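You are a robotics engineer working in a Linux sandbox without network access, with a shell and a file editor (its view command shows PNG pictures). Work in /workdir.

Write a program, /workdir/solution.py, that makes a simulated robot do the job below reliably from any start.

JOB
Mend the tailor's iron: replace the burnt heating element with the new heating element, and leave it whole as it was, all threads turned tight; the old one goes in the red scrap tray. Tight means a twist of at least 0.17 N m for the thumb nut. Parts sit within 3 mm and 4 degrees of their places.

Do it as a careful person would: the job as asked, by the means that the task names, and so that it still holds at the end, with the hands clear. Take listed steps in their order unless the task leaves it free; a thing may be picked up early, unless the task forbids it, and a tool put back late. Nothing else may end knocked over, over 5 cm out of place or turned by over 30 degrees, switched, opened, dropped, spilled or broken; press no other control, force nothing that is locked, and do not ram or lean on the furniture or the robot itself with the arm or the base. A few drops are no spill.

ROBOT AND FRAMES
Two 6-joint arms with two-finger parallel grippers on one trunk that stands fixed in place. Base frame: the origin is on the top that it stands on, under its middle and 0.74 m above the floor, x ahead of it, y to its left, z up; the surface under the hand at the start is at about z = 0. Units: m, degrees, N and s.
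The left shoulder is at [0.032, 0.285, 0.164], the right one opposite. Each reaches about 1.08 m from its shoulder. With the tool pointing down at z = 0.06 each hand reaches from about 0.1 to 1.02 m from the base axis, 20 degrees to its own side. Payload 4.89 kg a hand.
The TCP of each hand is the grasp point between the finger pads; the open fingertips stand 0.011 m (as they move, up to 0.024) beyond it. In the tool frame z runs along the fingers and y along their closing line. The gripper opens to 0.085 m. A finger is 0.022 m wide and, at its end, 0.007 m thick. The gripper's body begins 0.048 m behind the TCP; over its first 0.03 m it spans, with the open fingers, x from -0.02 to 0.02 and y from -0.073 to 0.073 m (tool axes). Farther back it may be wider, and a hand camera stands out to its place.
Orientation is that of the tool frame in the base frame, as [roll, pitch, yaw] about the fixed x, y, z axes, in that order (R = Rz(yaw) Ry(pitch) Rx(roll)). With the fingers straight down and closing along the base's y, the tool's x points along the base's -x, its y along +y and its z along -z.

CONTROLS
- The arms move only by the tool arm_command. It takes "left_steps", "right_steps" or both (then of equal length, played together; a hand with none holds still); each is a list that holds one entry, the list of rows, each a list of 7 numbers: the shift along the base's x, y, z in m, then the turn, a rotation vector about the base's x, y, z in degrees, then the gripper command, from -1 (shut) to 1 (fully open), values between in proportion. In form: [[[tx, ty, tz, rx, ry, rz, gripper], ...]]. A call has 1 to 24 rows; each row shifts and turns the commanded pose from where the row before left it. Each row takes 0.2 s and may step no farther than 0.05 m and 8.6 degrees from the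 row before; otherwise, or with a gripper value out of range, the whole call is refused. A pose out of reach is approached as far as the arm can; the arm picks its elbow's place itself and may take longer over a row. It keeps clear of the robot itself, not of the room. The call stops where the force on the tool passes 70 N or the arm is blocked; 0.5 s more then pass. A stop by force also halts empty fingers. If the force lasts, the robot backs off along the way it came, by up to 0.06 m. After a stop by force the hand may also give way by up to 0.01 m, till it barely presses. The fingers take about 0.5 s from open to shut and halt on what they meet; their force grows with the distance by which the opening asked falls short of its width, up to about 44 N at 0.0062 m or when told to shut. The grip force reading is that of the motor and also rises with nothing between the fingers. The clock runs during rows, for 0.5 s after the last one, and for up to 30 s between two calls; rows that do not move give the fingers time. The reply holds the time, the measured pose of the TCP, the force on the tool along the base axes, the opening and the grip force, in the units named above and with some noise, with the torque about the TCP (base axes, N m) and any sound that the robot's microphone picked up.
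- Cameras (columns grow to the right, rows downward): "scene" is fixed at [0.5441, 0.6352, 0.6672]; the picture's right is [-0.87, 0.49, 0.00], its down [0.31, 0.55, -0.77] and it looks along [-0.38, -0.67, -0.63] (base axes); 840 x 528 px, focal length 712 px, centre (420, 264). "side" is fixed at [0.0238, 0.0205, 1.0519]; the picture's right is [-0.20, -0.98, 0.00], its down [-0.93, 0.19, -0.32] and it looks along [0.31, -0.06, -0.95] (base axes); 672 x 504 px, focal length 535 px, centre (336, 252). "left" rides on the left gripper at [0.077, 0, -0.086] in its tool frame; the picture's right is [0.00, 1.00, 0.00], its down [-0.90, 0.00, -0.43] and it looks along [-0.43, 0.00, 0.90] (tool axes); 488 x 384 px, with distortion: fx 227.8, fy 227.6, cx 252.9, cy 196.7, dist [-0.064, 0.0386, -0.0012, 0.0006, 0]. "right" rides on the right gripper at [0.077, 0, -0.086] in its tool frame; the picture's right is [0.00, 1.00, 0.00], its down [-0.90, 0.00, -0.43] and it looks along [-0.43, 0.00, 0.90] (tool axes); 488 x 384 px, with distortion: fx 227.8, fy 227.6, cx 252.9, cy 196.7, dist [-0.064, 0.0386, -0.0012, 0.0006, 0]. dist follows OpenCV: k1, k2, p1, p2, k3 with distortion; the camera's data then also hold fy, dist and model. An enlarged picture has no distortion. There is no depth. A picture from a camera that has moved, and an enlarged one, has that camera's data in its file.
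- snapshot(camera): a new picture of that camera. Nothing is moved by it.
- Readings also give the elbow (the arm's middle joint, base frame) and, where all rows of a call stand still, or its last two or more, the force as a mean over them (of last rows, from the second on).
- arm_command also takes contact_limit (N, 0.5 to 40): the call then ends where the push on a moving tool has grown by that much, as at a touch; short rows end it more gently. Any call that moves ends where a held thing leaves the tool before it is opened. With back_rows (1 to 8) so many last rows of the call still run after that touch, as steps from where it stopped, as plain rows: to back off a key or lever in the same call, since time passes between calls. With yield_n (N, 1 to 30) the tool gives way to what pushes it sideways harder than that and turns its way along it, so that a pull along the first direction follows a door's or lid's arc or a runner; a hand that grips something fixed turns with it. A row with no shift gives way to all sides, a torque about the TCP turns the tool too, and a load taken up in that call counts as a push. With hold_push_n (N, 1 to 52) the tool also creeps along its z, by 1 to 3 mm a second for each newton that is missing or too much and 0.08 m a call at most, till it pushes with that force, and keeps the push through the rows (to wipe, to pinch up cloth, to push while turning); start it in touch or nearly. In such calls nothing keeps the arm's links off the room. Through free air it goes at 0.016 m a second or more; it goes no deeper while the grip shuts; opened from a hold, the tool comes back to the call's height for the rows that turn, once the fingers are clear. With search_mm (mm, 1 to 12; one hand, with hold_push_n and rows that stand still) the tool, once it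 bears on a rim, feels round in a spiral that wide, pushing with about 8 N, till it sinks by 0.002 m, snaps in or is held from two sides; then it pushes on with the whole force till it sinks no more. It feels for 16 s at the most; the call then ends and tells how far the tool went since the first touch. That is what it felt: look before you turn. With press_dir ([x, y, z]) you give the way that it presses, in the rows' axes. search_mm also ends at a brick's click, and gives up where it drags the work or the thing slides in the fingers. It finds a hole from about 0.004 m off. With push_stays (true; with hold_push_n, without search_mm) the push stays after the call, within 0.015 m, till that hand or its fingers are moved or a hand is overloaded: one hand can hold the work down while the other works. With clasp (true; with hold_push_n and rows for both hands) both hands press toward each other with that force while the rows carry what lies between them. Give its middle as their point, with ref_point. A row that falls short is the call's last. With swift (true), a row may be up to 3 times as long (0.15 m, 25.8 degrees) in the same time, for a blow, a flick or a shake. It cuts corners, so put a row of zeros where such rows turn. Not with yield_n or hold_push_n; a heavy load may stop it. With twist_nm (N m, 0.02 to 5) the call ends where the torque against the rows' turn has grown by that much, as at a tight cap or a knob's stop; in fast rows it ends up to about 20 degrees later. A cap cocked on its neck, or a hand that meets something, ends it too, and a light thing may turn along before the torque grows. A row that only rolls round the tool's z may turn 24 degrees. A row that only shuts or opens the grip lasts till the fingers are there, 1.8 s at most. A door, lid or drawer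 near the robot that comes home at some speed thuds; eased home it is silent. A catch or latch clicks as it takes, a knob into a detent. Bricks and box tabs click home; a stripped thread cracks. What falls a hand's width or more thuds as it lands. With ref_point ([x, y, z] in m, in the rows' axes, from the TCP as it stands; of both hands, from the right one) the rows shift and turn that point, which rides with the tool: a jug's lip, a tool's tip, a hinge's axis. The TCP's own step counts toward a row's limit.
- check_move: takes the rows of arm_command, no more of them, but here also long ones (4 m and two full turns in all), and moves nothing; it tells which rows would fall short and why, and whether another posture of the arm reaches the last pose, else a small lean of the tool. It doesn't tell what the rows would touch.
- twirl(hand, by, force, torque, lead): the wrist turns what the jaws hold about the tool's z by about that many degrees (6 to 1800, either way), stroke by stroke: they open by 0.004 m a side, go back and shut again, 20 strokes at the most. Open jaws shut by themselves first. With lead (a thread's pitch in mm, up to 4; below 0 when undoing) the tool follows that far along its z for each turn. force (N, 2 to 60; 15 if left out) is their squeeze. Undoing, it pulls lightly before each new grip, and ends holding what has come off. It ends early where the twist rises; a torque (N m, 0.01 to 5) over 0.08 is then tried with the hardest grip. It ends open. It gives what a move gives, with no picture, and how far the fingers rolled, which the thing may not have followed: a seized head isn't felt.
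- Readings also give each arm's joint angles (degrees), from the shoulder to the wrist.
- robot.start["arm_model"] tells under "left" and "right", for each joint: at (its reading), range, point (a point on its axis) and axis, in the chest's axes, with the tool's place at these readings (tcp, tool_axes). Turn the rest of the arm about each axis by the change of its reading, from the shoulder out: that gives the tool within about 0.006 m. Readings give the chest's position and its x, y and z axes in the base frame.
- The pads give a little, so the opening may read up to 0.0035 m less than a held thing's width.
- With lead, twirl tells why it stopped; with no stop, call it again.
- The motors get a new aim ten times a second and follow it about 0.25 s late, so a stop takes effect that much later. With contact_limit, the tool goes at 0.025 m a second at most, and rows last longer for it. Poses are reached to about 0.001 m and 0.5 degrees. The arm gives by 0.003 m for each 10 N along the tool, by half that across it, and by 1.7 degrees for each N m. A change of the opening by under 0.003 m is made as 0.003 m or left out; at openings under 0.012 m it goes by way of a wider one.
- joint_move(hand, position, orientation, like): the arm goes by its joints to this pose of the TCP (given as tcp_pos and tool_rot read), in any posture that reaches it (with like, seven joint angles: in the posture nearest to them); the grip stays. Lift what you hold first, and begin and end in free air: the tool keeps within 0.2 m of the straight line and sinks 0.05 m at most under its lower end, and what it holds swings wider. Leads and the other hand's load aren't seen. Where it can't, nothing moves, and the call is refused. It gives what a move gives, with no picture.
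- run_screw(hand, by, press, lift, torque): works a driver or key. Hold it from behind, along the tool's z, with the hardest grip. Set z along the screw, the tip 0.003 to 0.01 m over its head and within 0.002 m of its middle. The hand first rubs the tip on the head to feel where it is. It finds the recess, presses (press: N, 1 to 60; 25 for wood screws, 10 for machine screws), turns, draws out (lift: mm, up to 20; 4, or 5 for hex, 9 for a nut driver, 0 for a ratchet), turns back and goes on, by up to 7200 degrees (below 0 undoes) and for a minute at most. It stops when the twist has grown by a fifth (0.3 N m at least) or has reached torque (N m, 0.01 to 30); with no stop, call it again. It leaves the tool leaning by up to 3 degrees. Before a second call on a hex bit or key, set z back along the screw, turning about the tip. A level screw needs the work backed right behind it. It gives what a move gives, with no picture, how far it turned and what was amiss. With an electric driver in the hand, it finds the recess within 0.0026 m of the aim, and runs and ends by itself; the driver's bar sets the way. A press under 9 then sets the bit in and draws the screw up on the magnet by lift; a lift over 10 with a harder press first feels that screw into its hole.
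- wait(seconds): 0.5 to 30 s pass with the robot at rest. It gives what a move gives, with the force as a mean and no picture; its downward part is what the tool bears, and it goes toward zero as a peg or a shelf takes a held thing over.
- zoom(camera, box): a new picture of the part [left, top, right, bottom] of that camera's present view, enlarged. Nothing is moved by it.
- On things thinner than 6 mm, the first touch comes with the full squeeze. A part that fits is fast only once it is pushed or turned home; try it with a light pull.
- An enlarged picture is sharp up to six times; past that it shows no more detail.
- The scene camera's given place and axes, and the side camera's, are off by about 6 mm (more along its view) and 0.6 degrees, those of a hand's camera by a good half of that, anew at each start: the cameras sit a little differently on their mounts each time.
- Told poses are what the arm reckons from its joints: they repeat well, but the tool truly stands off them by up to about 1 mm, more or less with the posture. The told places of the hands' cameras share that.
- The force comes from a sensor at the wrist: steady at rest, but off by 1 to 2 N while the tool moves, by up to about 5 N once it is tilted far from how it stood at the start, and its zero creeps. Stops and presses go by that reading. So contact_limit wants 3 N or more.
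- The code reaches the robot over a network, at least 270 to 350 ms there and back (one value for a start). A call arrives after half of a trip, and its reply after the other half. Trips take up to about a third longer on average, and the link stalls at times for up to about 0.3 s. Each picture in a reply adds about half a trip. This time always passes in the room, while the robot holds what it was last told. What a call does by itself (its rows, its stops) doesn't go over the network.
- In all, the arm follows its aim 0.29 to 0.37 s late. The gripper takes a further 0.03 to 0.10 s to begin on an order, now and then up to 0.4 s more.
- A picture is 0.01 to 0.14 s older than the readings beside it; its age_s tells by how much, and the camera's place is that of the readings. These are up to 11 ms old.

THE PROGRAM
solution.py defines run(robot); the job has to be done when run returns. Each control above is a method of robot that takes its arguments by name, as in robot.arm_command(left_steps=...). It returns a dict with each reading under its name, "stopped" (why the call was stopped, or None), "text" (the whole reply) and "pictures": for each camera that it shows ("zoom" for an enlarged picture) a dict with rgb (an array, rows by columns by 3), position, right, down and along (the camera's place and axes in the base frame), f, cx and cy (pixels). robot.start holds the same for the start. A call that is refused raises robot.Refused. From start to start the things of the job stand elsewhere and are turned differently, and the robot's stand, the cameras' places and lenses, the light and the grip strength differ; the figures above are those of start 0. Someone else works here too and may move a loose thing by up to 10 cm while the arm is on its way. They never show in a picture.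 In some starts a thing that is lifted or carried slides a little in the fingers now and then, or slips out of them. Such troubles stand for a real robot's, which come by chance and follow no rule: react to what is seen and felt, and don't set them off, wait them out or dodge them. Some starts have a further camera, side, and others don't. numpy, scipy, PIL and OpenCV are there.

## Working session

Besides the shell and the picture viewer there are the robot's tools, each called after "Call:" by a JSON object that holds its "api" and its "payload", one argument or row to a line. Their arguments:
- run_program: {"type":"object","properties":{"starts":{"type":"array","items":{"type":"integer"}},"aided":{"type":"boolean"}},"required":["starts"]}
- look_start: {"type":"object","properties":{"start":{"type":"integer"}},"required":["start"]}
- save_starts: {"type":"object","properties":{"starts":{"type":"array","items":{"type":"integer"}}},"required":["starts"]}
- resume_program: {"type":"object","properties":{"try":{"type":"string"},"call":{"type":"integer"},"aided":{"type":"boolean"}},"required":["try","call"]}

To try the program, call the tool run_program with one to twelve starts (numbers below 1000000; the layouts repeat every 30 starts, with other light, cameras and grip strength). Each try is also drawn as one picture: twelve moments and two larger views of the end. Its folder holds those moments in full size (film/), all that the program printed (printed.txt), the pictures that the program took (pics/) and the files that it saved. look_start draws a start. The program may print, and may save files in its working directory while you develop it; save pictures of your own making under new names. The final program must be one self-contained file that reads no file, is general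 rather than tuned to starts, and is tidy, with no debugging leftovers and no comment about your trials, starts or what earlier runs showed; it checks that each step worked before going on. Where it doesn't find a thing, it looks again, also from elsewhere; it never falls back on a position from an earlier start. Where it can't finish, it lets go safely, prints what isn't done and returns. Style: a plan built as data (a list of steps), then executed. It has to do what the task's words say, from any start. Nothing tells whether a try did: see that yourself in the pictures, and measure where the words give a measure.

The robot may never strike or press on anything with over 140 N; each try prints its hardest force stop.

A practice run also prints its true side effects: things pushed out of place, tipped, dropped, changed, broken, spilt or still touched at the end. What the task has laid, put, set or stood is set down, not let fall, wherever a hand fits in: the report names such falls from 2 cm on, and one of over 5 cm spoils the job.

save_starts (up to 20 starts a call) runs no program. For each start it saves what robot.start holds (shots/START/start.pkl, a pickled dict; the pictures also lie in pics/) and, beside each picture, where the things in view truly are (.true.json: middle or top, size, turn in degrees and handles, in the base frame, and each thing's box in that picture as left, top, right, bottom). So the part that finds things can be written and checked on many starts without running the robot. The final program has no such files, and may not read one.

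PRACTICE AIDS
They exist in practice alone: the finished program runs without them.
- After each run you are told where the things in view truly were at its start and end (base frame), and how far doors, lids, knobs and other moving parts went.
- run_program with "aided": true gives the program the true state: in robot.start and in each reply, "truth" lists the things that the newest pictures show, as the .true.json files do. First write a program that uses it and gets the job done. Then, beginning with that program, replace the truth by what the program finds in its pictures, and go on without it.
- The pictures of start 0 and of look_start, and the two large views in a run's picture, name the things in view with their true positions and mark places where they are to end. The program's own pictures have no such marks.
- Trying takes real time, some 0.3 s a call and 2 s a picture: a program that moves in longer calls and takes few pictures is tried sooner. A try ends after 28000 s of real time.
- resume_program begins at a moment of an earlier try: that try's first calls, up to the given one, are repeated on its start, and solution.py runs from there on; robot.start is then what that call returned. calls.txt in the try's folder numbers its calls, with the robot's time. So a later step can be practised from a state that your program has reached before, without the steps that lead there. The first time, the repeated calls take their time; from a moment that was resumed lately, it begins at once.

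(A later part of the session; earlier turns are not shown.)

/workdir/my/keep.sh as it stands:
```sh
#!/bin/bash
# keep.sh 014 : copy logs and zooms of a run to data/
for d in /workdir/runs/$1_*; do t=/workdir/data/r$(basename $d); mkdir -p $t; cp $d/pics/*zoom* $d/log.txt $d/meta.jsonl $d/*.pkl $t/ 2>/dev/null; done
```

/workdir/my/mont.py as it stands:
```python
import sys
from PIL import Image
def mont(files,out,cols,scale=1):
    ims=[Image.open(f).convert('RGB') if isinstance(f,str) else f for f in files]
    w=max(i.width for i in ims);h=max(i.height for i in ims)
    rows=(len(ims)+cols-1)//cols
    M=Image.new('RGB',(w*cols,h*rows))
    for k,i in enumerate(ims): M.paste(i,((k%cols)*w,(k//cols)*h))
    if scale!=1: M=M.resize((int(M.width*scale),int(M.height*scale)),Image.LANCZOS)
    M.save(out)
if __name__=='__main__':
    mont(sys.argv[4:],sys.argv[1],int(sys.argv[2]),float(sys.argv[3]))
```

Call:
{"api": "run_program", "payload": {
  "starts": [112,113,114,115,116,117]
}}

```text
start 112: the program ran to its end; ended at 1593 s after 498 calls; force stops 0; side effects: none; picture: runs/039_start112/film.png
truly, at the start (base frame, m): new heating element middle [0.251, -0.307, 0.022], turned -169.0 degrees; iron hood middle [0.29, 0.024, 0.076], turned -90.0 degrees; thumb nut middle [0.29, 0.126, 0.071], turned -90.0 degrees; thumb nut middle [0.29, -0.062, 0.071], turned -90.0 degrees; red scrap tray inside top [0.355, 0.295, 0.004], turned -90.0 degrees; leaflet middle [0.57, -0.084, 0.133], turned -80.0 degrees; scrap tray middle [0.355, 0.295, 0.014], turned -90.0 degrees; element rest middle [0.331, -0.239, 0.007], turned -90.0 degrees; iron soleplate middle [0.29, 0.015, 0.043], turned -90.0 degrees
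truly, at the end (base frame, m): new heating element middle [0.29, 0.019, 0.038], turned -90.0 degrees; iron hood middle [0.29, 0.026, 0.076], turned -90.0 degrees; thumb nut middle [0.29, 0.126, 0.071], turned -134.0 degrees; thumb nut middle [0.29, -0.062, 0.071], turned -158.0 degrees; burnt heating element middle [0.355, 0.297, 0.016], turned 180.0 degrees; red scrap tray inside top [0.355, 0.295, 0.004], turned -90.0 degrees; scrap tray middle [0.355, 0.295, 0.014], turned -90.0 degrees; valve weight middle [0.345, 0.62, 0.027], turned -90.0 degrees
The iron is mended.

start 113: the program ran to its end; ended at 1642 s after 493 calls; force stops 0; side effects: none; picture: runs/039_start113/film.png
truly, at the start (base frame, m): new heating element middle [0.237, -0.212, 0.026], turned -5.0 degrees; iron hood middle [0.24, 0.024, 0.076], turned -90.0 degrees; thumb nut middle [0.24, 0.126, 0.071], turned -90.0 degrees; thumb nut middle [0.24, -0.062, 0.071], turned -90.0 degrees; red scrap tray inside top [0.305, 0.295, 0.004], turned -90.0 degrees; leaflet middle [0.515, -0.107, 0.133], turned -89.0 degrees; scrap tray middle [0.305, 0.295, 0.014], turned -90.0 degrees; element rest middle [0.28, -0.24, 0.007], turned -90.0 degrees
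truly, at the end (base frame, m): new heating element middle [0.241, 0.018, 0.038], turned -90.0 degrees; iron hood middle [0.24, 0.025, 0.076], turned -90.0 degrees; thumb nut middle [0.24, 0.127, 0.071], turned -66.0 degrees; thumb nut middle [0.24, -0.061, 0.071], turned -155.0 degrees; burnt heating element middle [0.307, 0.296, 0.016], turned -180.0 degrees; red scrap tray inside top [0.305, 0.295, 0.004], turned -90.0 degrees; scrap tray middle [0.305, 0.295, 0.014], turned -90.0 degrees
The iron is mended.

start 114: the program ran to its end; ended at 1661 s after 500 calls; force stops 0; side effects: none; picture: runs/039_start114/film.png
truly, at the start (base frame, m): new heating element middle [0.326, -0.316, 0.022], turned 13.0 degrees; iron hood middle [0.24, 0.024, 0.076], turned -90.0 degrees; thumb nut middle [0.24, 0.126, 0.071], turned -90.0 degrees; thumb nut middle [0.24, -0.062, 0.071], turned -90.0 degrees; red scrap tray inside top [0.305, 0.295, 0.004], turned -90.0 degrees; leaflet middle [0.553, -0.009, 0.133], turned -90.0 degrees; scrap tray middle [0.305, 0.295, 0.014], turned -90.0 degrees; element rest middle [0.28, -0.24, 0.007], turned -90.0 degrees
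truly, at the end (base frame, m): new heating element middle [0.24, 0.017, 0.038], turned -91.0 degrees; iron hood middle [0.239, 0.024, 0.075], turned -90.0 degrees; thumb nut middle [0.24, 0.125, 0.071], turned -158.0 degrees; thumb nut middle [0.238, -0.063, 0.071], turned -160.0 degrees; burnt heating element middle [0.307, 0.295, 0.016], turned 180.0 degrees; red scrap tray inside top [0.305, 0.295, 0.004], turned -90.0 degrees; scrap tray middle [0.305, 0.295, 0.014], turned -90.0 degrees
The iron is mended.

start 115: the program ran to its end; ended at 1600 s after 494 calls; force stops 0; side effects: none; picture: runs/039_start115/film.png
truly, at the start (base frame, m): new heating element middle [0.228, -0.234, 0.023], turned 163.0 degrees; iron hood middle [0.29, 0.024, 0.076], turned -90.0 degrees; thumb nut middle [0.29, 0.126, 0.071], turned -90.0 degrees; thumb nut middle [0.29, -0.062, 0.071], turned -90.0 degrees; red scrap tray inside top [0.355, 0.295, 0.004], turned -90.0 degrees; leaflet middle [0.584, -0.106, 0.133], turned -92.0 degrees; scrap tray middle [0.355, 0.295, 0.014], turned -90.0 degrees; element rest middle [0.33, -0.24, 0.007], turned -90.0 degrees; iron soleplate middle [0.29, 0.015, 0.043], turned -90.0 degrees
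truly, at the end (base frame, m): new heating element middle [0.289, 0.017, 0.038], turned -91.0 degrees; iron hood middle [0.289, 0.024, 0.076], turned -90.0 degrees; thumb nut middle [0.29, 0.125, 0.071], turned -153.0 degrees; thumb nut middle [0.289, -0.063, 0.071], turned -71.0 degrees; burnt heating element middle [0.356, 0.296, 0.016], turned -180.0 degrees; red scrap tray inside top [0.355, 0.295, 0.004], turned -90.0 degrees; scrap tray middle [0.355, 0.295, 0.014], turned -90.0 degrees; valve weight middle [0.345, 0.62, 0.027], turned -90.0 degrees
The iron is mended.

start 116: the program ran to its end; ended at 1649 s after 492 calls; force stops 0; side effects: none; picture: runs/039_start116/film.png
truly, at the start (base frame, m): new heating element middle [0.305, -0.291, 0.026], turned 148.0 degrees; iron hood middle [0.29, 0.024, 0.076], turned -90.0 degrees; thumb nut middle [0.29, 0.126, 0.071], turned -90.0 degrees; thumb nut middle [0.29, -0.062, 0.071], turned -90.0 degrees; red scrap tray inside top [0.355, 0.295, 0.004], turned -90.0 degrees; leaflet middle [0.563, -0.04, 0.133], turned -94.0 degrees; scrap tray middle [0.355, 0.295, 0.014], turned -90.0 degrees; element rest middle [0.33, -0.24, 0.007], turned -90.0 degrees
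truly, at the end (base frame, m): new heating element middle [0.289, 0.017, 0.038], turned -91.0 degrees; iron hood middle [0.289, 0.024, 0.076], turned -90.0 degrees; thumb nut middle [0.29, 0.125, 0.071], turned -150.0 degrees; thumb nut middle [0.288, -0.063, 0.071], turned -125.0 degrees; burnt heating element middle [0.356, 0.294, 0.016], turned 180.0 degrees; red scrap tray inside top [0.355, 0.295, 0.004], turned -90.0 degrees; scrap tray middle [0.355, 0.295, 0.014], turned -90.0 degrees; valve weight middle [0.345, 0.62, 0.027], turned -90.0 degrees
The iron is mended.

start 117: the program ran to its end; ended at 1767 s after 529 calls; force stops 0; side effects: none; picture: runs/039_start117/film.png
truly, at the start (base frame, m): new heating element middle [0.391, -0.31, 0.026], turned 78.0 degrees; iron hood middle [0.29, -0.026, 0.076], turned -90.0 degrees; thumb nut middle [0.29, 0.076, 0.071], turned -90.0 degrees; thumb nut middle [0.29, -0.112, 0.071], turned -90.0 degrees; red scrap tray inside top [0.355, 0.245, 0.004], turned -90.0 degrees; leaflet middle [0.596, -0.133, 0.133], turned -85.0 degrees; scrap tray middle [0.355, 0.245, 0.014], turned -90.0 degrees; element rest middle [0.33, -0.29, 0.007], turned -90.0 degrees
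truly, at the end (base frame, m): new heating element middle [0.29, -0.033, 0.038], turned -90.0 degrees; iron hood middle [0.29, -0.026, 0.076], turned -90.0 degrees; thumb nut middle [0.29, 0.076, 0.071], turned 19.0 degrees; thumb nut middle [0.289, -0.112, 0.071], turned -79.0 degrees; burnt heating element middle [0.356, 0.244, 0.016], turned 180.0 degrees; red scrap tray inside top [0.355, 0.245, 0.004], turned -90.0 degrees; valve weight middle [0.345, 0.57, 0.027], turned -90.0 degrees; element rest middle [0.33, -0.29, 0.007], turned -90.0 degrees; handwheel middle [0.265, 0.57, 0.022], turned -90.0 degrees
put on the hood: the part is no longer between the fingers
put on the hood: the hood is not seen in the hand
The iron is mended.
```

View /workdir/runs/039_start117/film.png

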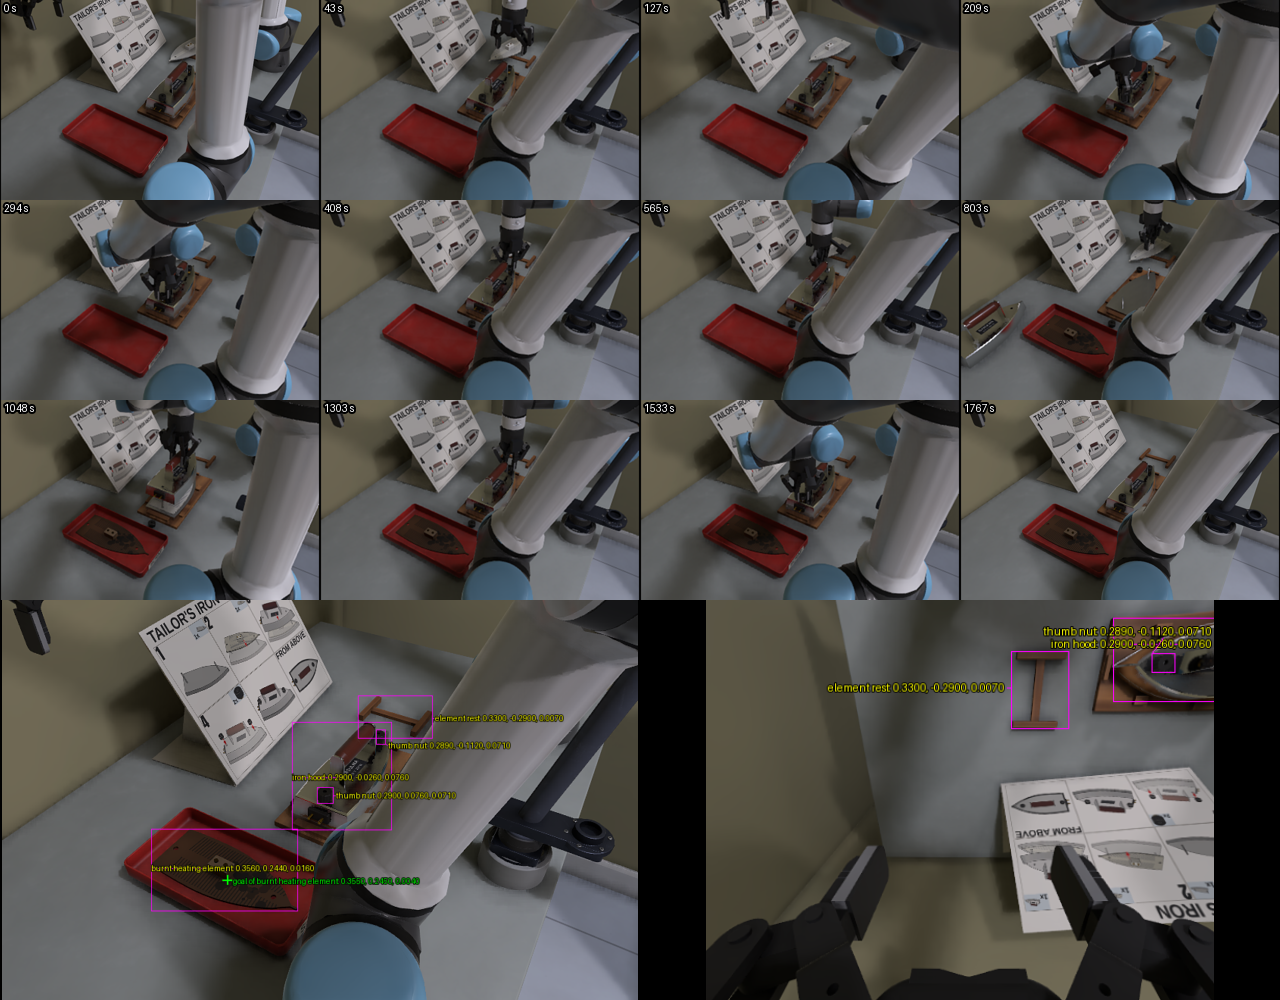

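```bash
cd /workdir; my/keep.sh 039; rm -rf data/r039_start11[2-6]; ls runs/039_start117/pics | grep png | tr '\n' ' '
```

```text
000_left.png 000_right.png 000_scene.png 000_side.png 007_zoom.png 011_zoom.png 014_zoom.png 016_zoom.png 019_zoom.png 021_zoom.png 024_zoom.png 026_zoom.png 030_zoom.png 034_zoom.png 037_zoom.png 039_zoom.png 042_zoom.png 044_zoom.png 047_zoom.png 051_zoom.png 055_zoom.png 058_zoom.png 139_zoom.png 141_zoom.png 145_zoom.png 147_zoom.png 220_zoom.png 222_zoom.png 226_zoom.png 229_zoom.png 232_zoom.png 237_zoom.png 241_zoom.png 247_zoom.png 249_zoom.png 251_zoom.png 254_zoom.png 257_zoom.png 262_zoom.png 266_zoom.png 272_zoom.png 274_zoom.png 276_zoom.png 278_zoom.png 282_zoom.png 284_zoom.png 288_zoom.png 291_zoom.png 297_zoom.png 300_zoom.png 304_zoom.png 307_zoom.png 312_zoom.png 314_zoom.png 317_zoom.png 320_zoom.png 329_zoom.png 331_zoom.png 334_zoom.png 337_zoom.png 343_zoom.png 352_zoom.png 354_zoom.png 358_zoom.png 362_zoom.png 367_zoom.png 370_zoom.png 375_zoom.png 378_zoom.png 381_zoom.png 383_zoom.png 391_zoom.png 393_zoom.png 399_zoom.png 401_zoom.png 465_zoom.png 467_zoom.png 473_zoom.png 475_zoom.png 482_zoom.png 484_zoom.png 490_zoom.png 492_zoom.png 554_zoom.png 556_zoom.png 559_zoom.png 561_zoom.png 575_zoom.png 577_zoom.png 581_zoom.png 583_zoom.png 585_zoom.png 
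```

```bash
cd /workdir; p=runs/039_start117/pics; python3 my/mont.py /tmp/m.png 4 0.65 $p/320_zoom.png $p/329_zoom.png $p/337_zoom.png $p/343_zoom.png $p/352_zoom.png $p/362_zoom.png $p/367_zoom.png $p/370_zoom.png
```

```text
(no output)
```

View /tmp/m.png

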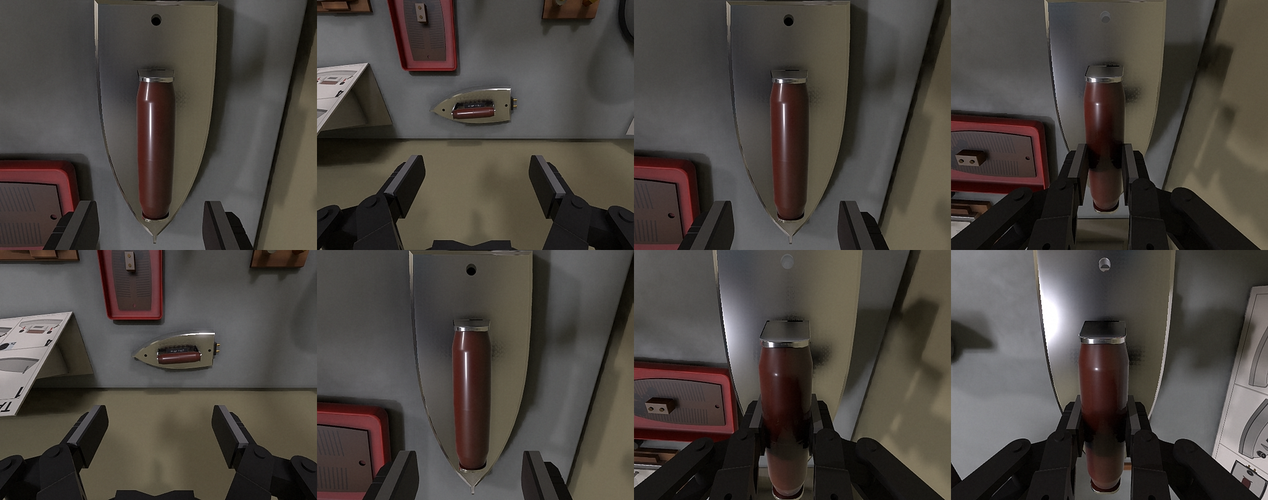

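Call:
{"api": "run_program", "payload": {
  "starts": [118,119,120,121,122,123]
}}

```text
start 118: the program ran to its end; ended at 1605 s after 496 calls; force stops 0; side effects: none; picture: runs/040_start118/film.png
truly, at the start (base frame, m): new heating element middle [0.245, -0.414, 0.022], turned -88.0 degrees; iron hood middle [0.29, -0.126, 0.076], turned -90.0 degrees; thumb nut middle [0.29, -0.024, 0.071], turned -90.0 degrees; thumb nut middle [0.29, -0.212, 0.071], turned -90.0 degrees; red scrap tray inside top [0.355, 0.145, 0.004], turned -90.0 degrees; iron soleplate middle [0.29, -0.135, 0.043], turned -90.0 degrees; leaflet middle [0.551, -0.223, 0.133], turned -91.0 degrees; scrap tray middle [0.355, 0.145, 0.014], turned -90.0 degrees
truly, at the end (base frame, m): new heating element middle [0.289, -0.134, 0.038], turned -91.0 degrees; iron hood middle [0.289, -0.127, 0.076], turned -91.0 degrees; thumb nut middle [0.29, -0.024, 0.071], turned -151.0 degrees; thumb nut middle [0.288, -0.212, 0.071], turned -68.0 degrees; burnt heating element middle [0.355, 0.144, 0.016], turned 180.0 degrees; red scrap tray inside top [0.355, 0.145, 0.004], turned -90.0 degrees; leaflet middle [0.551, -0.223, 0.133], turned -91.0 degrees; element rest middle [0.331, -0.39, 0.007], turned -90.0 degrees; fittings board middle [0.305, 0.505, 0.009], turned -90.0 degrees
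The iron is mended.

start 119: the program ran to its end; ended at 1601 s after 493 calls; force stops 0; side effects: none; picture: runs/040_start119/film.png
truly, at the start (base frame, m): new heating element middle [0.281, -0.316, 0.026], turned -167.0 degrees; iron hood middle [0.29, -0.076, 0.076], turned -90.0 degrees; thumb nut middle [0.29, 0.026, 0.071], turned -90.0 degrees; thumb nut middle [0.29, -0.162, 0.071], turned -90.0 degrees; red scrap tray inside top [0.355, 0.195, 0.004], turned -90.0 degrees; leaflet middle [0.58, -0.232, 0.133], turned -85.0 degrees; scrap tray middle [0.355, 0.195, 0.014], turned -90.0 degrees; element rest middle [0.33, -0.34, 0.007], turned -90.0 degrees
truly, at the end (base frame, m): new heating element middle [0.29, -0.081, 0.038], turned -91.0 degrees; iron hood middle [0.289, -0.074, 0.076], turned -90.0 degrees; thumb nut middle [0.29, 0.027, 0.071], turned -157.0 degrees; thumb nut middle [0.29, -0.161, 0.071], turned -158.0 degrees; burnt heating element middle [0.355, 0.196, 0.016], turned 180.0 degrees; red scrap tray inside top [0.355, 0.195, 0.004], turned -90.0 degrees; valve weight middle [0.345, 0.52, 0.027], turned -90.0 degrees; leaflet middle [0.58, -0.232, 0.133], turned -85.0 degrees; element rest middle [0.332, -0.34, 0.007], turned -90.0 degrees; handwheel middle [0.265, 0.52, 0.022], turned -90.0 degrees; safety valve middle [0.345, 0.59, 0.031], turned -90.0 degrees; steam cock middle [0.265, 0.584, 0.034], turned -90.0 degrees; fittings board middle [0.305, 0.555, 0.009], turned -90.0 degrees
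The iron is mended.

start 120: the program ran to its end; ended at 1649 s after 487 calls; force stops 0; side effects: none; picture: runs/040_start120/film.png
truly, at the start (base frame, m): new heating element middle [0.265, -0.315, 0.024], turned -99.0 degrees; iron hood middle [0.24, -0.026, 0.076], turned -90.0 degrees; thumb nut middle [0.24, 0.076, 0.071], turned -90.0 degrees; thumb nut middle [0.24, -0.112, 0.071], turned -90.0 degrees; red scrap tray inside top [0.305, 0.245, 0.004], turned -90.0 degrees; leaflet middle [0.531, -0.128, 0.133], turned -90.0 degrees; scrap tray middle [0.305, 0.245, 0.014], turned -90.0 degrees
truly, at the end (base frame, m): new heating element middle [0.241, -0.033, 0.038], turned -90.0 degrees; iron hood middle [0.24, -0.026, 0.076], turned -90.0 degrees; thumb nut middle [0.239, 0.075, 0.071], turned -157.0 degrees; thumb nut middle [0.24, -0.113, 0.071], turned -163.0 degrees; burnt heating element middle [0.306, 0.245, 0.016], turned 180.0 degrees; red scrap tray inside top [0.305, 0.245, 0.004], turned -90.0 degrees; valve weight middle [0.295, 0.57, 0.027], turned -90.0 degrees
The iron is mended.

start 121: the program ran to its end; ended at 1602 s after 497 calls; force stops 0; side effects: none; picture: runs/040_start121/film.png
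truly, at the start (base frame, m): new heating element middle [0.333, -0.237, 0.024], turned 122.0 degrees; iron hood middle [0.29, 0.074, 0.076], turned -90.0 degrees; thumb nut middle [0.29, 0.176, 0.071], turned -90.0 degrees; thumb nut middle [0.29, -0.012, 0.071], turned -90.0 degrees; red scrap tray inside top [0.355, 0.345, 0.004], turned -90.0 degrees; leaflet middle [0.587, -0.053, 0.133], turned -92.0 degrees; scrap tray middle [0.355, 0.345, 0.014], turned -90.0 degrees; iron soleplate middle [0.29, 0.065, 0.043], turned -90.0 degrees; element rest middle [0.33, -0.19, 0.007], turned -90.0 degrees
truly, at the end (base frame, m): new heating element middle [0.289, 0.066, 0.038], turned -90.0 degrees; iron hood middle [0.29, 0.072, 0.076], turned -90.0 degrees; thumb nut middle [0.29, 0.175, 0.071], turned -155.0 degrees; thumb nut middle [0.289, -0.013, 0.071], turned -148.0 degrees; burnt heating element middle [0.355, 0.346, 0.016], turned 180.0 degrees; red scrap tray inside top [0.355, 0.345, 0.004], turned -90.0 degrees; scrap tray middle [0.355, 0.345, 0.014], turned -90.0 degrees
The iron is mended.

start 122: the program ran to its end; ended at 1616 s after 501 calls; force stops 0; side effects: none; picture: runs/040_start122/film.png
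truly, at the start (base frame, m): new heating element middle [0.204, -0.3, 0.022], turned -178.0 degrees; iron hood middle [0.29, -0.076, 0.076], turned -90.0 degrees; thumb nut middle [0.29, 0.026, 0.071], turned -90.0 degrees; thumb nut middle [0.29, -0.162, 0.071], turned -90.0 degrees; red scrap tray inside top [0.355, 0.195, 0.004], turned -90.0 degrees; leaflet middle [0.589, -0.227, 0.133], turned -89.0 degrees; scrap tray middle [0.355, 0.195, 0.014], turned -90.0 degrees; iron soleplate middle [0.29, -0.085, 0.043], turned -90.0 degrees
truly, at the end (base frame, m): new heating element middle [0.29, -0.082, 0.038], turned -90.0 degrees; iron hood middle [0.29, -0.075, 0.076], turned -90.0 degrees; thumb nut middle [0.29, 0.027, 0.071], turned -154.0 degrees; thumb nut middle [0.289, -0.161, 0.071], turned -130.0 degrees; burnt heating element middle [0.356, 0.195, 0.016], turned 180.0 degrees; red scrap tray inside top [0.355, 0.195, 0.004], turned -90.0 degrees; valve weight middle [0.345, 0.52, 0.027], turned -90.0 degrees; leaflet middle [0.589, -0.227, 0.133], turned -89.0 degrees; element rest middle [0.33, -0.34, 0.007], turned -90.0 degrees; handwheel middle [0.265, 0.52, 0.022], turned -90.0 degrees; safety valve middle [0.345, 0.59, 0.031], turned -90.0 degrees; fittings board middle [0.305, 0.555, 0.009], turned -90.0 degrees
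The iron is mended.

start 123: the program ran to its end; ended at 1671 s after 509 calls; force stops 0; side effects: none; picture: runs/040_start123/film.png
truly, at the start (base frame, m): new heating element middle [0.231, -0.175, 0.023], turned 176.0 degrees; iron hood middle [0.29, 0.074, 0.076], turned -90.0 degrees; thumb nut middle [0.29, 0.176, 0.071], turned -90.0 degrees; thumb nut middle [0.29, -0.012, 0.071], turned -90.0 degrees; red scrap tray inside top [0.355, 0.345, 0.004], turned -90.0 degrees; leaflet middle [0.538, 0.014, 0.133], turned -96.0 degrees; element rest middle [0.33, -0.19, 0.007], turned -90.0 degrees; iron soleplate middle [0.29, 0.065, 0.043], turned -90.0 degrees
truly, at the end (base frame, m): new heating element middle [0.29, 0.069, 0.038], turned -90.0 degrees; iron hood middle [0.291, 0.074, 0.076], turned -90.0 degrees; thumb nut middle [0.289, 0.177, 0.071], turned -157.0 degrees; thumb nut middle [0.29, -0.011, 0.071], turned -126.0 degrees; burnt heating element middle [0.356, 0.346, 0.016], turned -180.0 degrees; red scrap tray inside top [0.355, 0.345, 0.004], turned -90.0 degrees; scrap tray middle [0.355, 0.345, 0.014], turned -90.0 degrees
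put in the new element: the fingers did not shut on the new element
The iron is mended.
```

```bash
cd /workdir; cmp solution.py data/final_v1.py && echo "solution is the final build"
```

```text
solution is the final build
```

Call:
{"api": "run_program", "payload": {
  "starts": [124,125,126,127,128,129]
}}

```text
start 124: the program ran to its end; ended at 1601 s after 485 calls; force stops 0; side effects: none; picture: runs/041_start124/film.png
truly, at the start (base frame, m): new heating element middle [0.307, -0.397, 0.022], turned -55.0 degrees; iron hood middle [0.29, -0.076, 0.076], turned -90.0 degrees; thumb nut middle [0.29, 0.026, 0.071], turned -90.0 degrees; thumb nut middle [0.29, -0.162, 0.071], turned -90.0 degrees; red scrap tray inside top [0.355, 0.195, 0.004], turned -90.0 degrees; leaflet middle [0.578, -0.137, 0.133], turned -93.0 degrees; scrap tray middle [0.355, 0.195, 0.014], turned -90.0 degrees; element rest middle [0.33, -0.34, 0.007], turned -90.0 degrees; iron soleplate middle [0.29, -0.085, 0.043], turned -90.0 degrees
truly, at the end (base frame, m): new heating element middle [0.29, -0.082, 0.038], turned -91.0 degrees; iron hood middle [0.289, -0.077, 0.075], turned -90.0 degrees; thumb nut middle [0.29, 0.026, 0.071], turned -156.0 degrees; thumb nut middle [0.289, -0.162, 0.071], turned -159.0 degrees; burnt heating element middle [0.356, 0.195, 0.016], turned 180.0 degrees; red scrap tray inside top [0.355, 0.195, 0.004], turned -90.0 degrees; valve weight middle [0.345, 0.52, 0.027], turned -90.0 degrees; element rest middle [0.33, -0.34, 0.007], turned -90.0 degrees; handwheel middle [0.265, 0.52, 0.022], turned -90.0 degrees; safety valve middle [0.345, 0.59, 0.031], turned -90.0 degrees; steam cock middle [0.265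, 0.584, 0.034], turned -90.0 degrees; fittings board middle [0.305, 0.555, 0.009], turned -90.0 degrees
The iron is mended.

start 125: the program ran to its end; ended at 1735 s after 531 calls; force stops 0; side effects: none; picture: runs/041_start125/film.png
truly, at the start (base frame, m): new heating element middle [0.307, -0.269, 0.026], turned 44.0 degrees; iron hood middle [0.24, 0.024, 0.076], turned -90.0 degrees; thumb nut middle [0.24, 0.126, 0.071], turned -90.0 degrees; thumb nut middle [0.24, -0.062, 0.071], turned -90.0 degrees; red scrap tray inside top [0.305, 0.295, 0.004], turned -90.0 degrees; leaflet middle [0.548, -0.114, 0.133], turned -88.0 degrees; element rest middle [0.28, -0.24, 0.007], turned -90.0 degrees; iron soleplate middle [0.24, 0.015, 0.043], turned -90.0 degrees
truly, at the end (base frame, m): new heating element middle [0.241, 0.018, 0.038], turned -89.0 degrees; iron hood middle [0.241, 0.025, 0.076], turned -89.0 degrees; thumb nut middle [0.239, 0.126, 0.071], turned -162.0 degrees; thumb nut middle [0.242, -0.062, 0.071], turned -126.0 degrees; burnt heating element middle [0.306, 0.295, 0.016], turned -180.0 degrees; red scrap tray inside top [0.305, 0.295, 0.004], turned -90.0 degrees; scrap tray middle [0.305, 0.295, 0.014], turned -90.0 degrees
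The iron is mended.

start 126: the program ran to its end; ended at 1651 s after 497 calls; force stops 0; side effects: none; picture: runs/041_start126/film.png
truly, at the start (base frame, m): new heating element middle [0.348, -0.447, 0.02], turned -49.0 degrees; iron hood middle [0.29, -0.076, 0.076], turned -90.0 degrees; thumb nut middle [0.29, 0.026, 0.071], turned -90.0 degrees; thumb nut middle [0.29, -0.162, 0.071], turned -90.0 degrees; red scrap tray inside top [0.355, 0.195, 0.004], turned -90.0 degrees; element rest middle [0.33, -0.34, 0.007], turned -90.0 degrees; leaflet middle [0.598, -0.129, 0.133], turned -92.0 degrees; scrap tray middle [0.355, 0.195, 0.014], turned -90.0 degrees; iron soleplate middle [0.29, -0.085, 0.043], turned -90.0 degrees
truly, at the end (base frame, m): new heating element middle [0.29, -0.083, 0.038], turned -91.0 degrees; iron hood middle [0.29, -0.076, 0.076], turned -91.0 degrees; thumb nut middle [0.29, 0.025, 0.071], turned -68.0 degrees; thumb nut middle [0.289, -0.163, 0.071], turned -73.0 degrees; burnt heating element middle [0.357, 0.195, 0.016], turned -180.0 degrees; red scrap tray inside top [0.355, 0.195, 0.004], turned -90.0 degrees; valve weight middle [0.345, 0.52, 0.027], turned -90.0 degrees; element rest middle [0.33, -0.34, 0.007], turned -90.0 degrees; handwheel middle [0.265, 0.52, 0.022], turned -90.0 degrees; safety valve middle [0.345, 0.59, 0.031], turned -90.0 degrees; steam cock middle [0.265, 0.584, 0.034], turned -90.0 degrees; fittings board middle [0.305, 0.555, 0.009], turned -90.0 degrees
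The iron is mended.

start 127: the program ran to its end; ended at 1672 s after 491 calls; force stops 0; side effects: none; picture: runs/041_start127/film.png
truly, at the start (base frame, m): new heating element middle [0.276, -0.298, 0.025], turned 144.0 degrees; iron hood middle [0.29, 0.024, 0.076], turned -90.0 degrees; thumb nut middle [0.29, 0.126, 0.071], turned -90.0 degrees; thumb nut middle [0.29, -0.062, 0.071], turned -90.0 degrees; red scrap tray inside top [0.355, 0.295, 0.004], turned -90.0 degrees; leaflet middle [0.605, -0.015, 0.133], turned -92.0 degrees; scrap tray middle [0.355, 0.295, 0.014], turned -90.0 degrees; element rest middle [0.33, -0.24, 0.007], turned -90.0 degrees
truly, at the end (base frame, m): new heating element middle [0.291, 0.016, 0.038], turned -89.0 degrees; iron hood middle [0.291, 0.023, 0.076], turned -89.0 degrees; thumb nut middle [0.289, 0.126, 0.071], turned -68.0 degrees; thumb nut middle [0.291, -0.062, 0.071], turned -77.0 degrees; burnt heating element middle [0.356, 0.295, 0.016], turned 180.0 degrees; red scrap tray inside top [0.355, 0.295, 0.004], turned -90.0 degrees; scrap tray middle [0.355, 0.295, 0.014], turned -90.0 degrees; valve weight middle [0.345, 0.62, 0.027], turned -90.0 degrees
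The iron is mended.

start 128: the program ran to its end; ended at 1611 s after 493 calls; force stops 0; side effects: none; picture: runs/041_start128/film.png
truly, at the start (base frame, m): new heating element middle [0.265, -0.292, 0.026], turned -16.0 degrees; iron hood middle [0.29, 0.024, 0.076], turned -90.0 degrees; thumb nut middle [0.29, 0.126, 0.071], turned -90.0 degrees; thumb nut middle [0.29, -0.062, 0.071], turned -90.0 degrees; red scrap tray inside top [0.355, 0.295, 0.004], turned -90.0 degrees; leaflet middle [0.547, -0.052, 0.133], turned -100.0 degrees; scrap tray middle [0.355, 0.295, 0.014], turned -90.0 degrees; element rest middle [0.33, -0.24, 0.007], turned -90.0 degrees; iron soleplate middle [0.29, 0.015, 0.043], turned -90.0 degrees
truly, at the end (base frame, m): new heating element middle [0.289, 0.017, 0.038], turned -91.0 degrees; iron hood middle [0.289, 0.024, 0.076], turned -91.0 degrees; thumb nut middle [0.29, 0.125, 0.071], turned -149.0 degrees; thumb nut middle [0.288, -0.063, 0.071], turned -126.0 degrees; burnt heating element middle [0.355, 0.297, 0.016], turned 180.0 degrees; red scrap tray inside top [0.355, 0.295, 0.004], turned -90.0 degrees; scrap tray middle [0.355, 0.295, 0.014], turned -90.0 degrees; valve weight middle [0.345, 0.62, 0.027], turned -90.0 degrees
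The iron is mended.

start 129: the program ran to its end; ended at 1622 s after 489 calls; force stops 0; side effects: none; picture: runs/041_start129/film.png
truly, at the start (base frame, m): new heating element middle [0.321, -0.43, 0.021], turned -50.0 degrees; iron hood middle [0.29, -0.076, 0.076], turned -90.0 degrees; thumb nut middle [0.29, 0.026, 0.071], turned -90.0 degrees; thumb nut middle [0.29, -0.162, 0.071], turned -90.0 degrees; red scrap tray inside top [0.355, 0.195, 0.004], turned -90.0 degrees; leaflet middle [0.563, -0.221, 0.133], turned -93.0 degrees; scrap tray middle [0.355, 0.195, 0.014], turned -90.0 degrees; iron soleplate middle [0.29, -0.085, 0.043], turned -90.0 degrees; element rest middle [0.33, -0.34, 0.007], turned -90.0 degrees
truly, at the end (base frame, m): new heating element middle [0.29, -0.082, 0.038], turned -90.0 degrees; iron hood middle [0.29, -0.075, 0.076], turned -90.0 degrees; thumb nut middle [0.289, 0.027, 0.071], turned -157.0 degrees; thumb nut middle [0.29, -0.161, 0.071], turned -127.0 degrees; burnt heating element middle [0.355, 0.195, 0.016], turned -180.0 degrees; red scrap tray inside top [0.355, 0.195, 0.004], turned -90.0 degrees; valve weight middle [0.345, 0.52, 0.027], turned -90.0 degrees; leaflet middle [0.563, -0.221, 0.133], turned -93.0 degrees; element rest middle [0.33, -0.34, 0.007], turned -90.0 degrees; handwheel middle [0.265, 0.52, 0.022], turned -90.0 degrees; safety valve middle [0.345, 0.59, 0.031], turned -90.0 degrees; steam cock middle [0.265, 0.584, 0.034], turned -90.0 degrees; fittings board middle [0.305, 0.555, 0.009], turned -90.0 degrees
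The iron is mended.
```

```bash
cd /workdir; cmp solution.py data/final_v1.py && cmp solution.py runs/041_start129/solution.py && echo "solution.py is the tested build"; grep -n "open(\|truth\|pickle\|DEV\|import " solution.py; grep -v "^The iron is mended" runs/03[569]_*/printed.txt runs/04[01]_*/printed.txt
```

```text
solution.py is the tested build
7:from contextlib import suppress
8:from dataclasses import dataclass, field, replace
9:from functools import cache, partial
10:from itertools import combinations_with_replacement, product
11:from typing import Callable
13:import cv2
14:import numpy as np
15:from scipy.spatial.transform import Rotation
runs/035_start103/printed.txt:put on the hood: the fingers did not shut on the hood
runs/036_start111/printed.txt:screw on the heel nut: the fingers met something beside the thumb nut
runs/039_start117/printed.txt:put on the hood: the part is no longer between the fingers
runs/039_start117/printed.txt:put on the hood: the hood is not seen in the hand
runs/040_start123/printed.txt:put in the new element: the fingers did not shut on the new element
```

View /workdir/runs/041_start125/film.png

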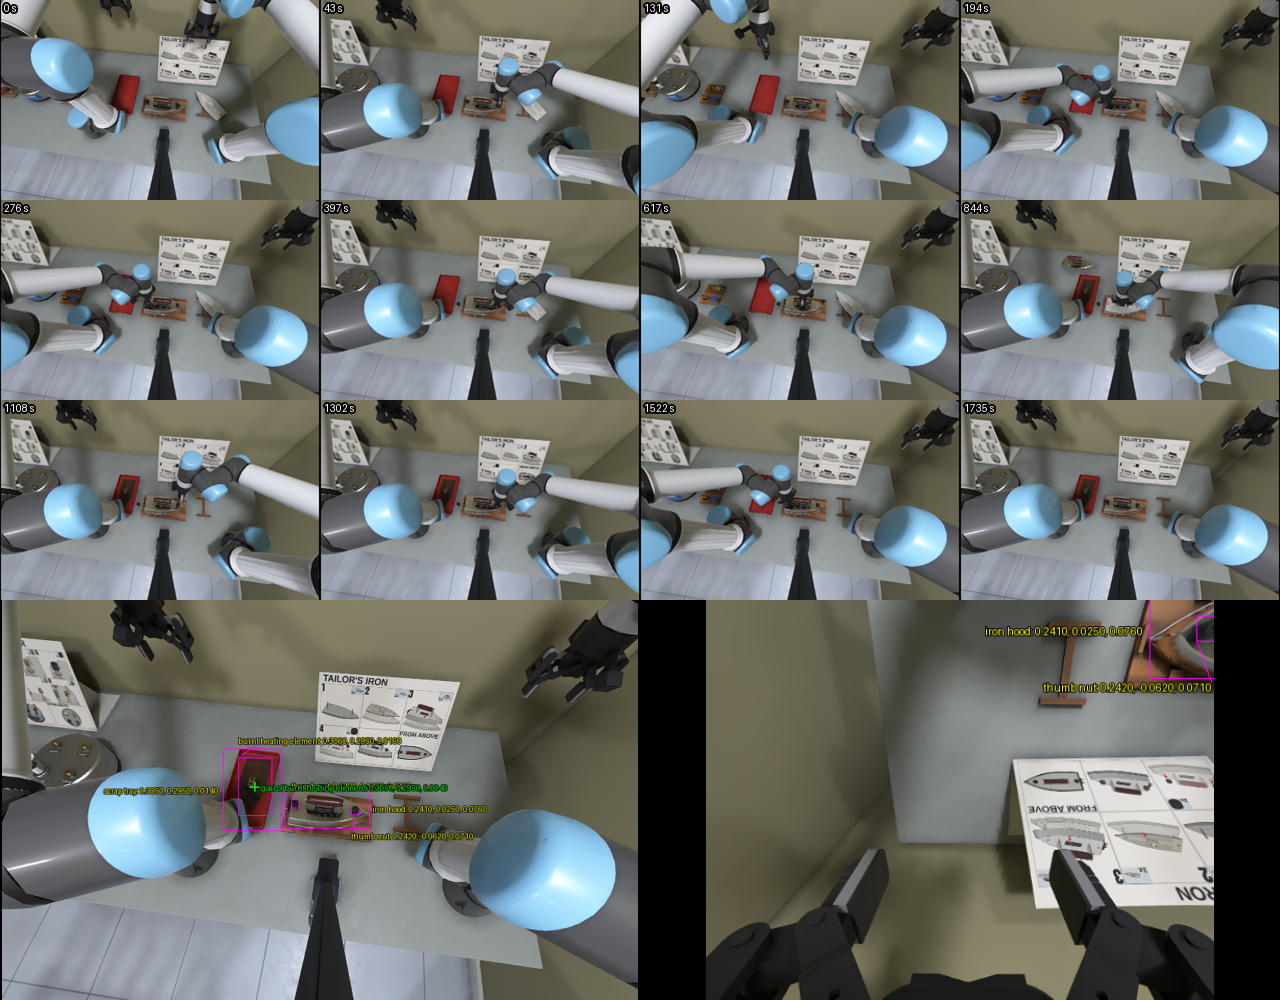

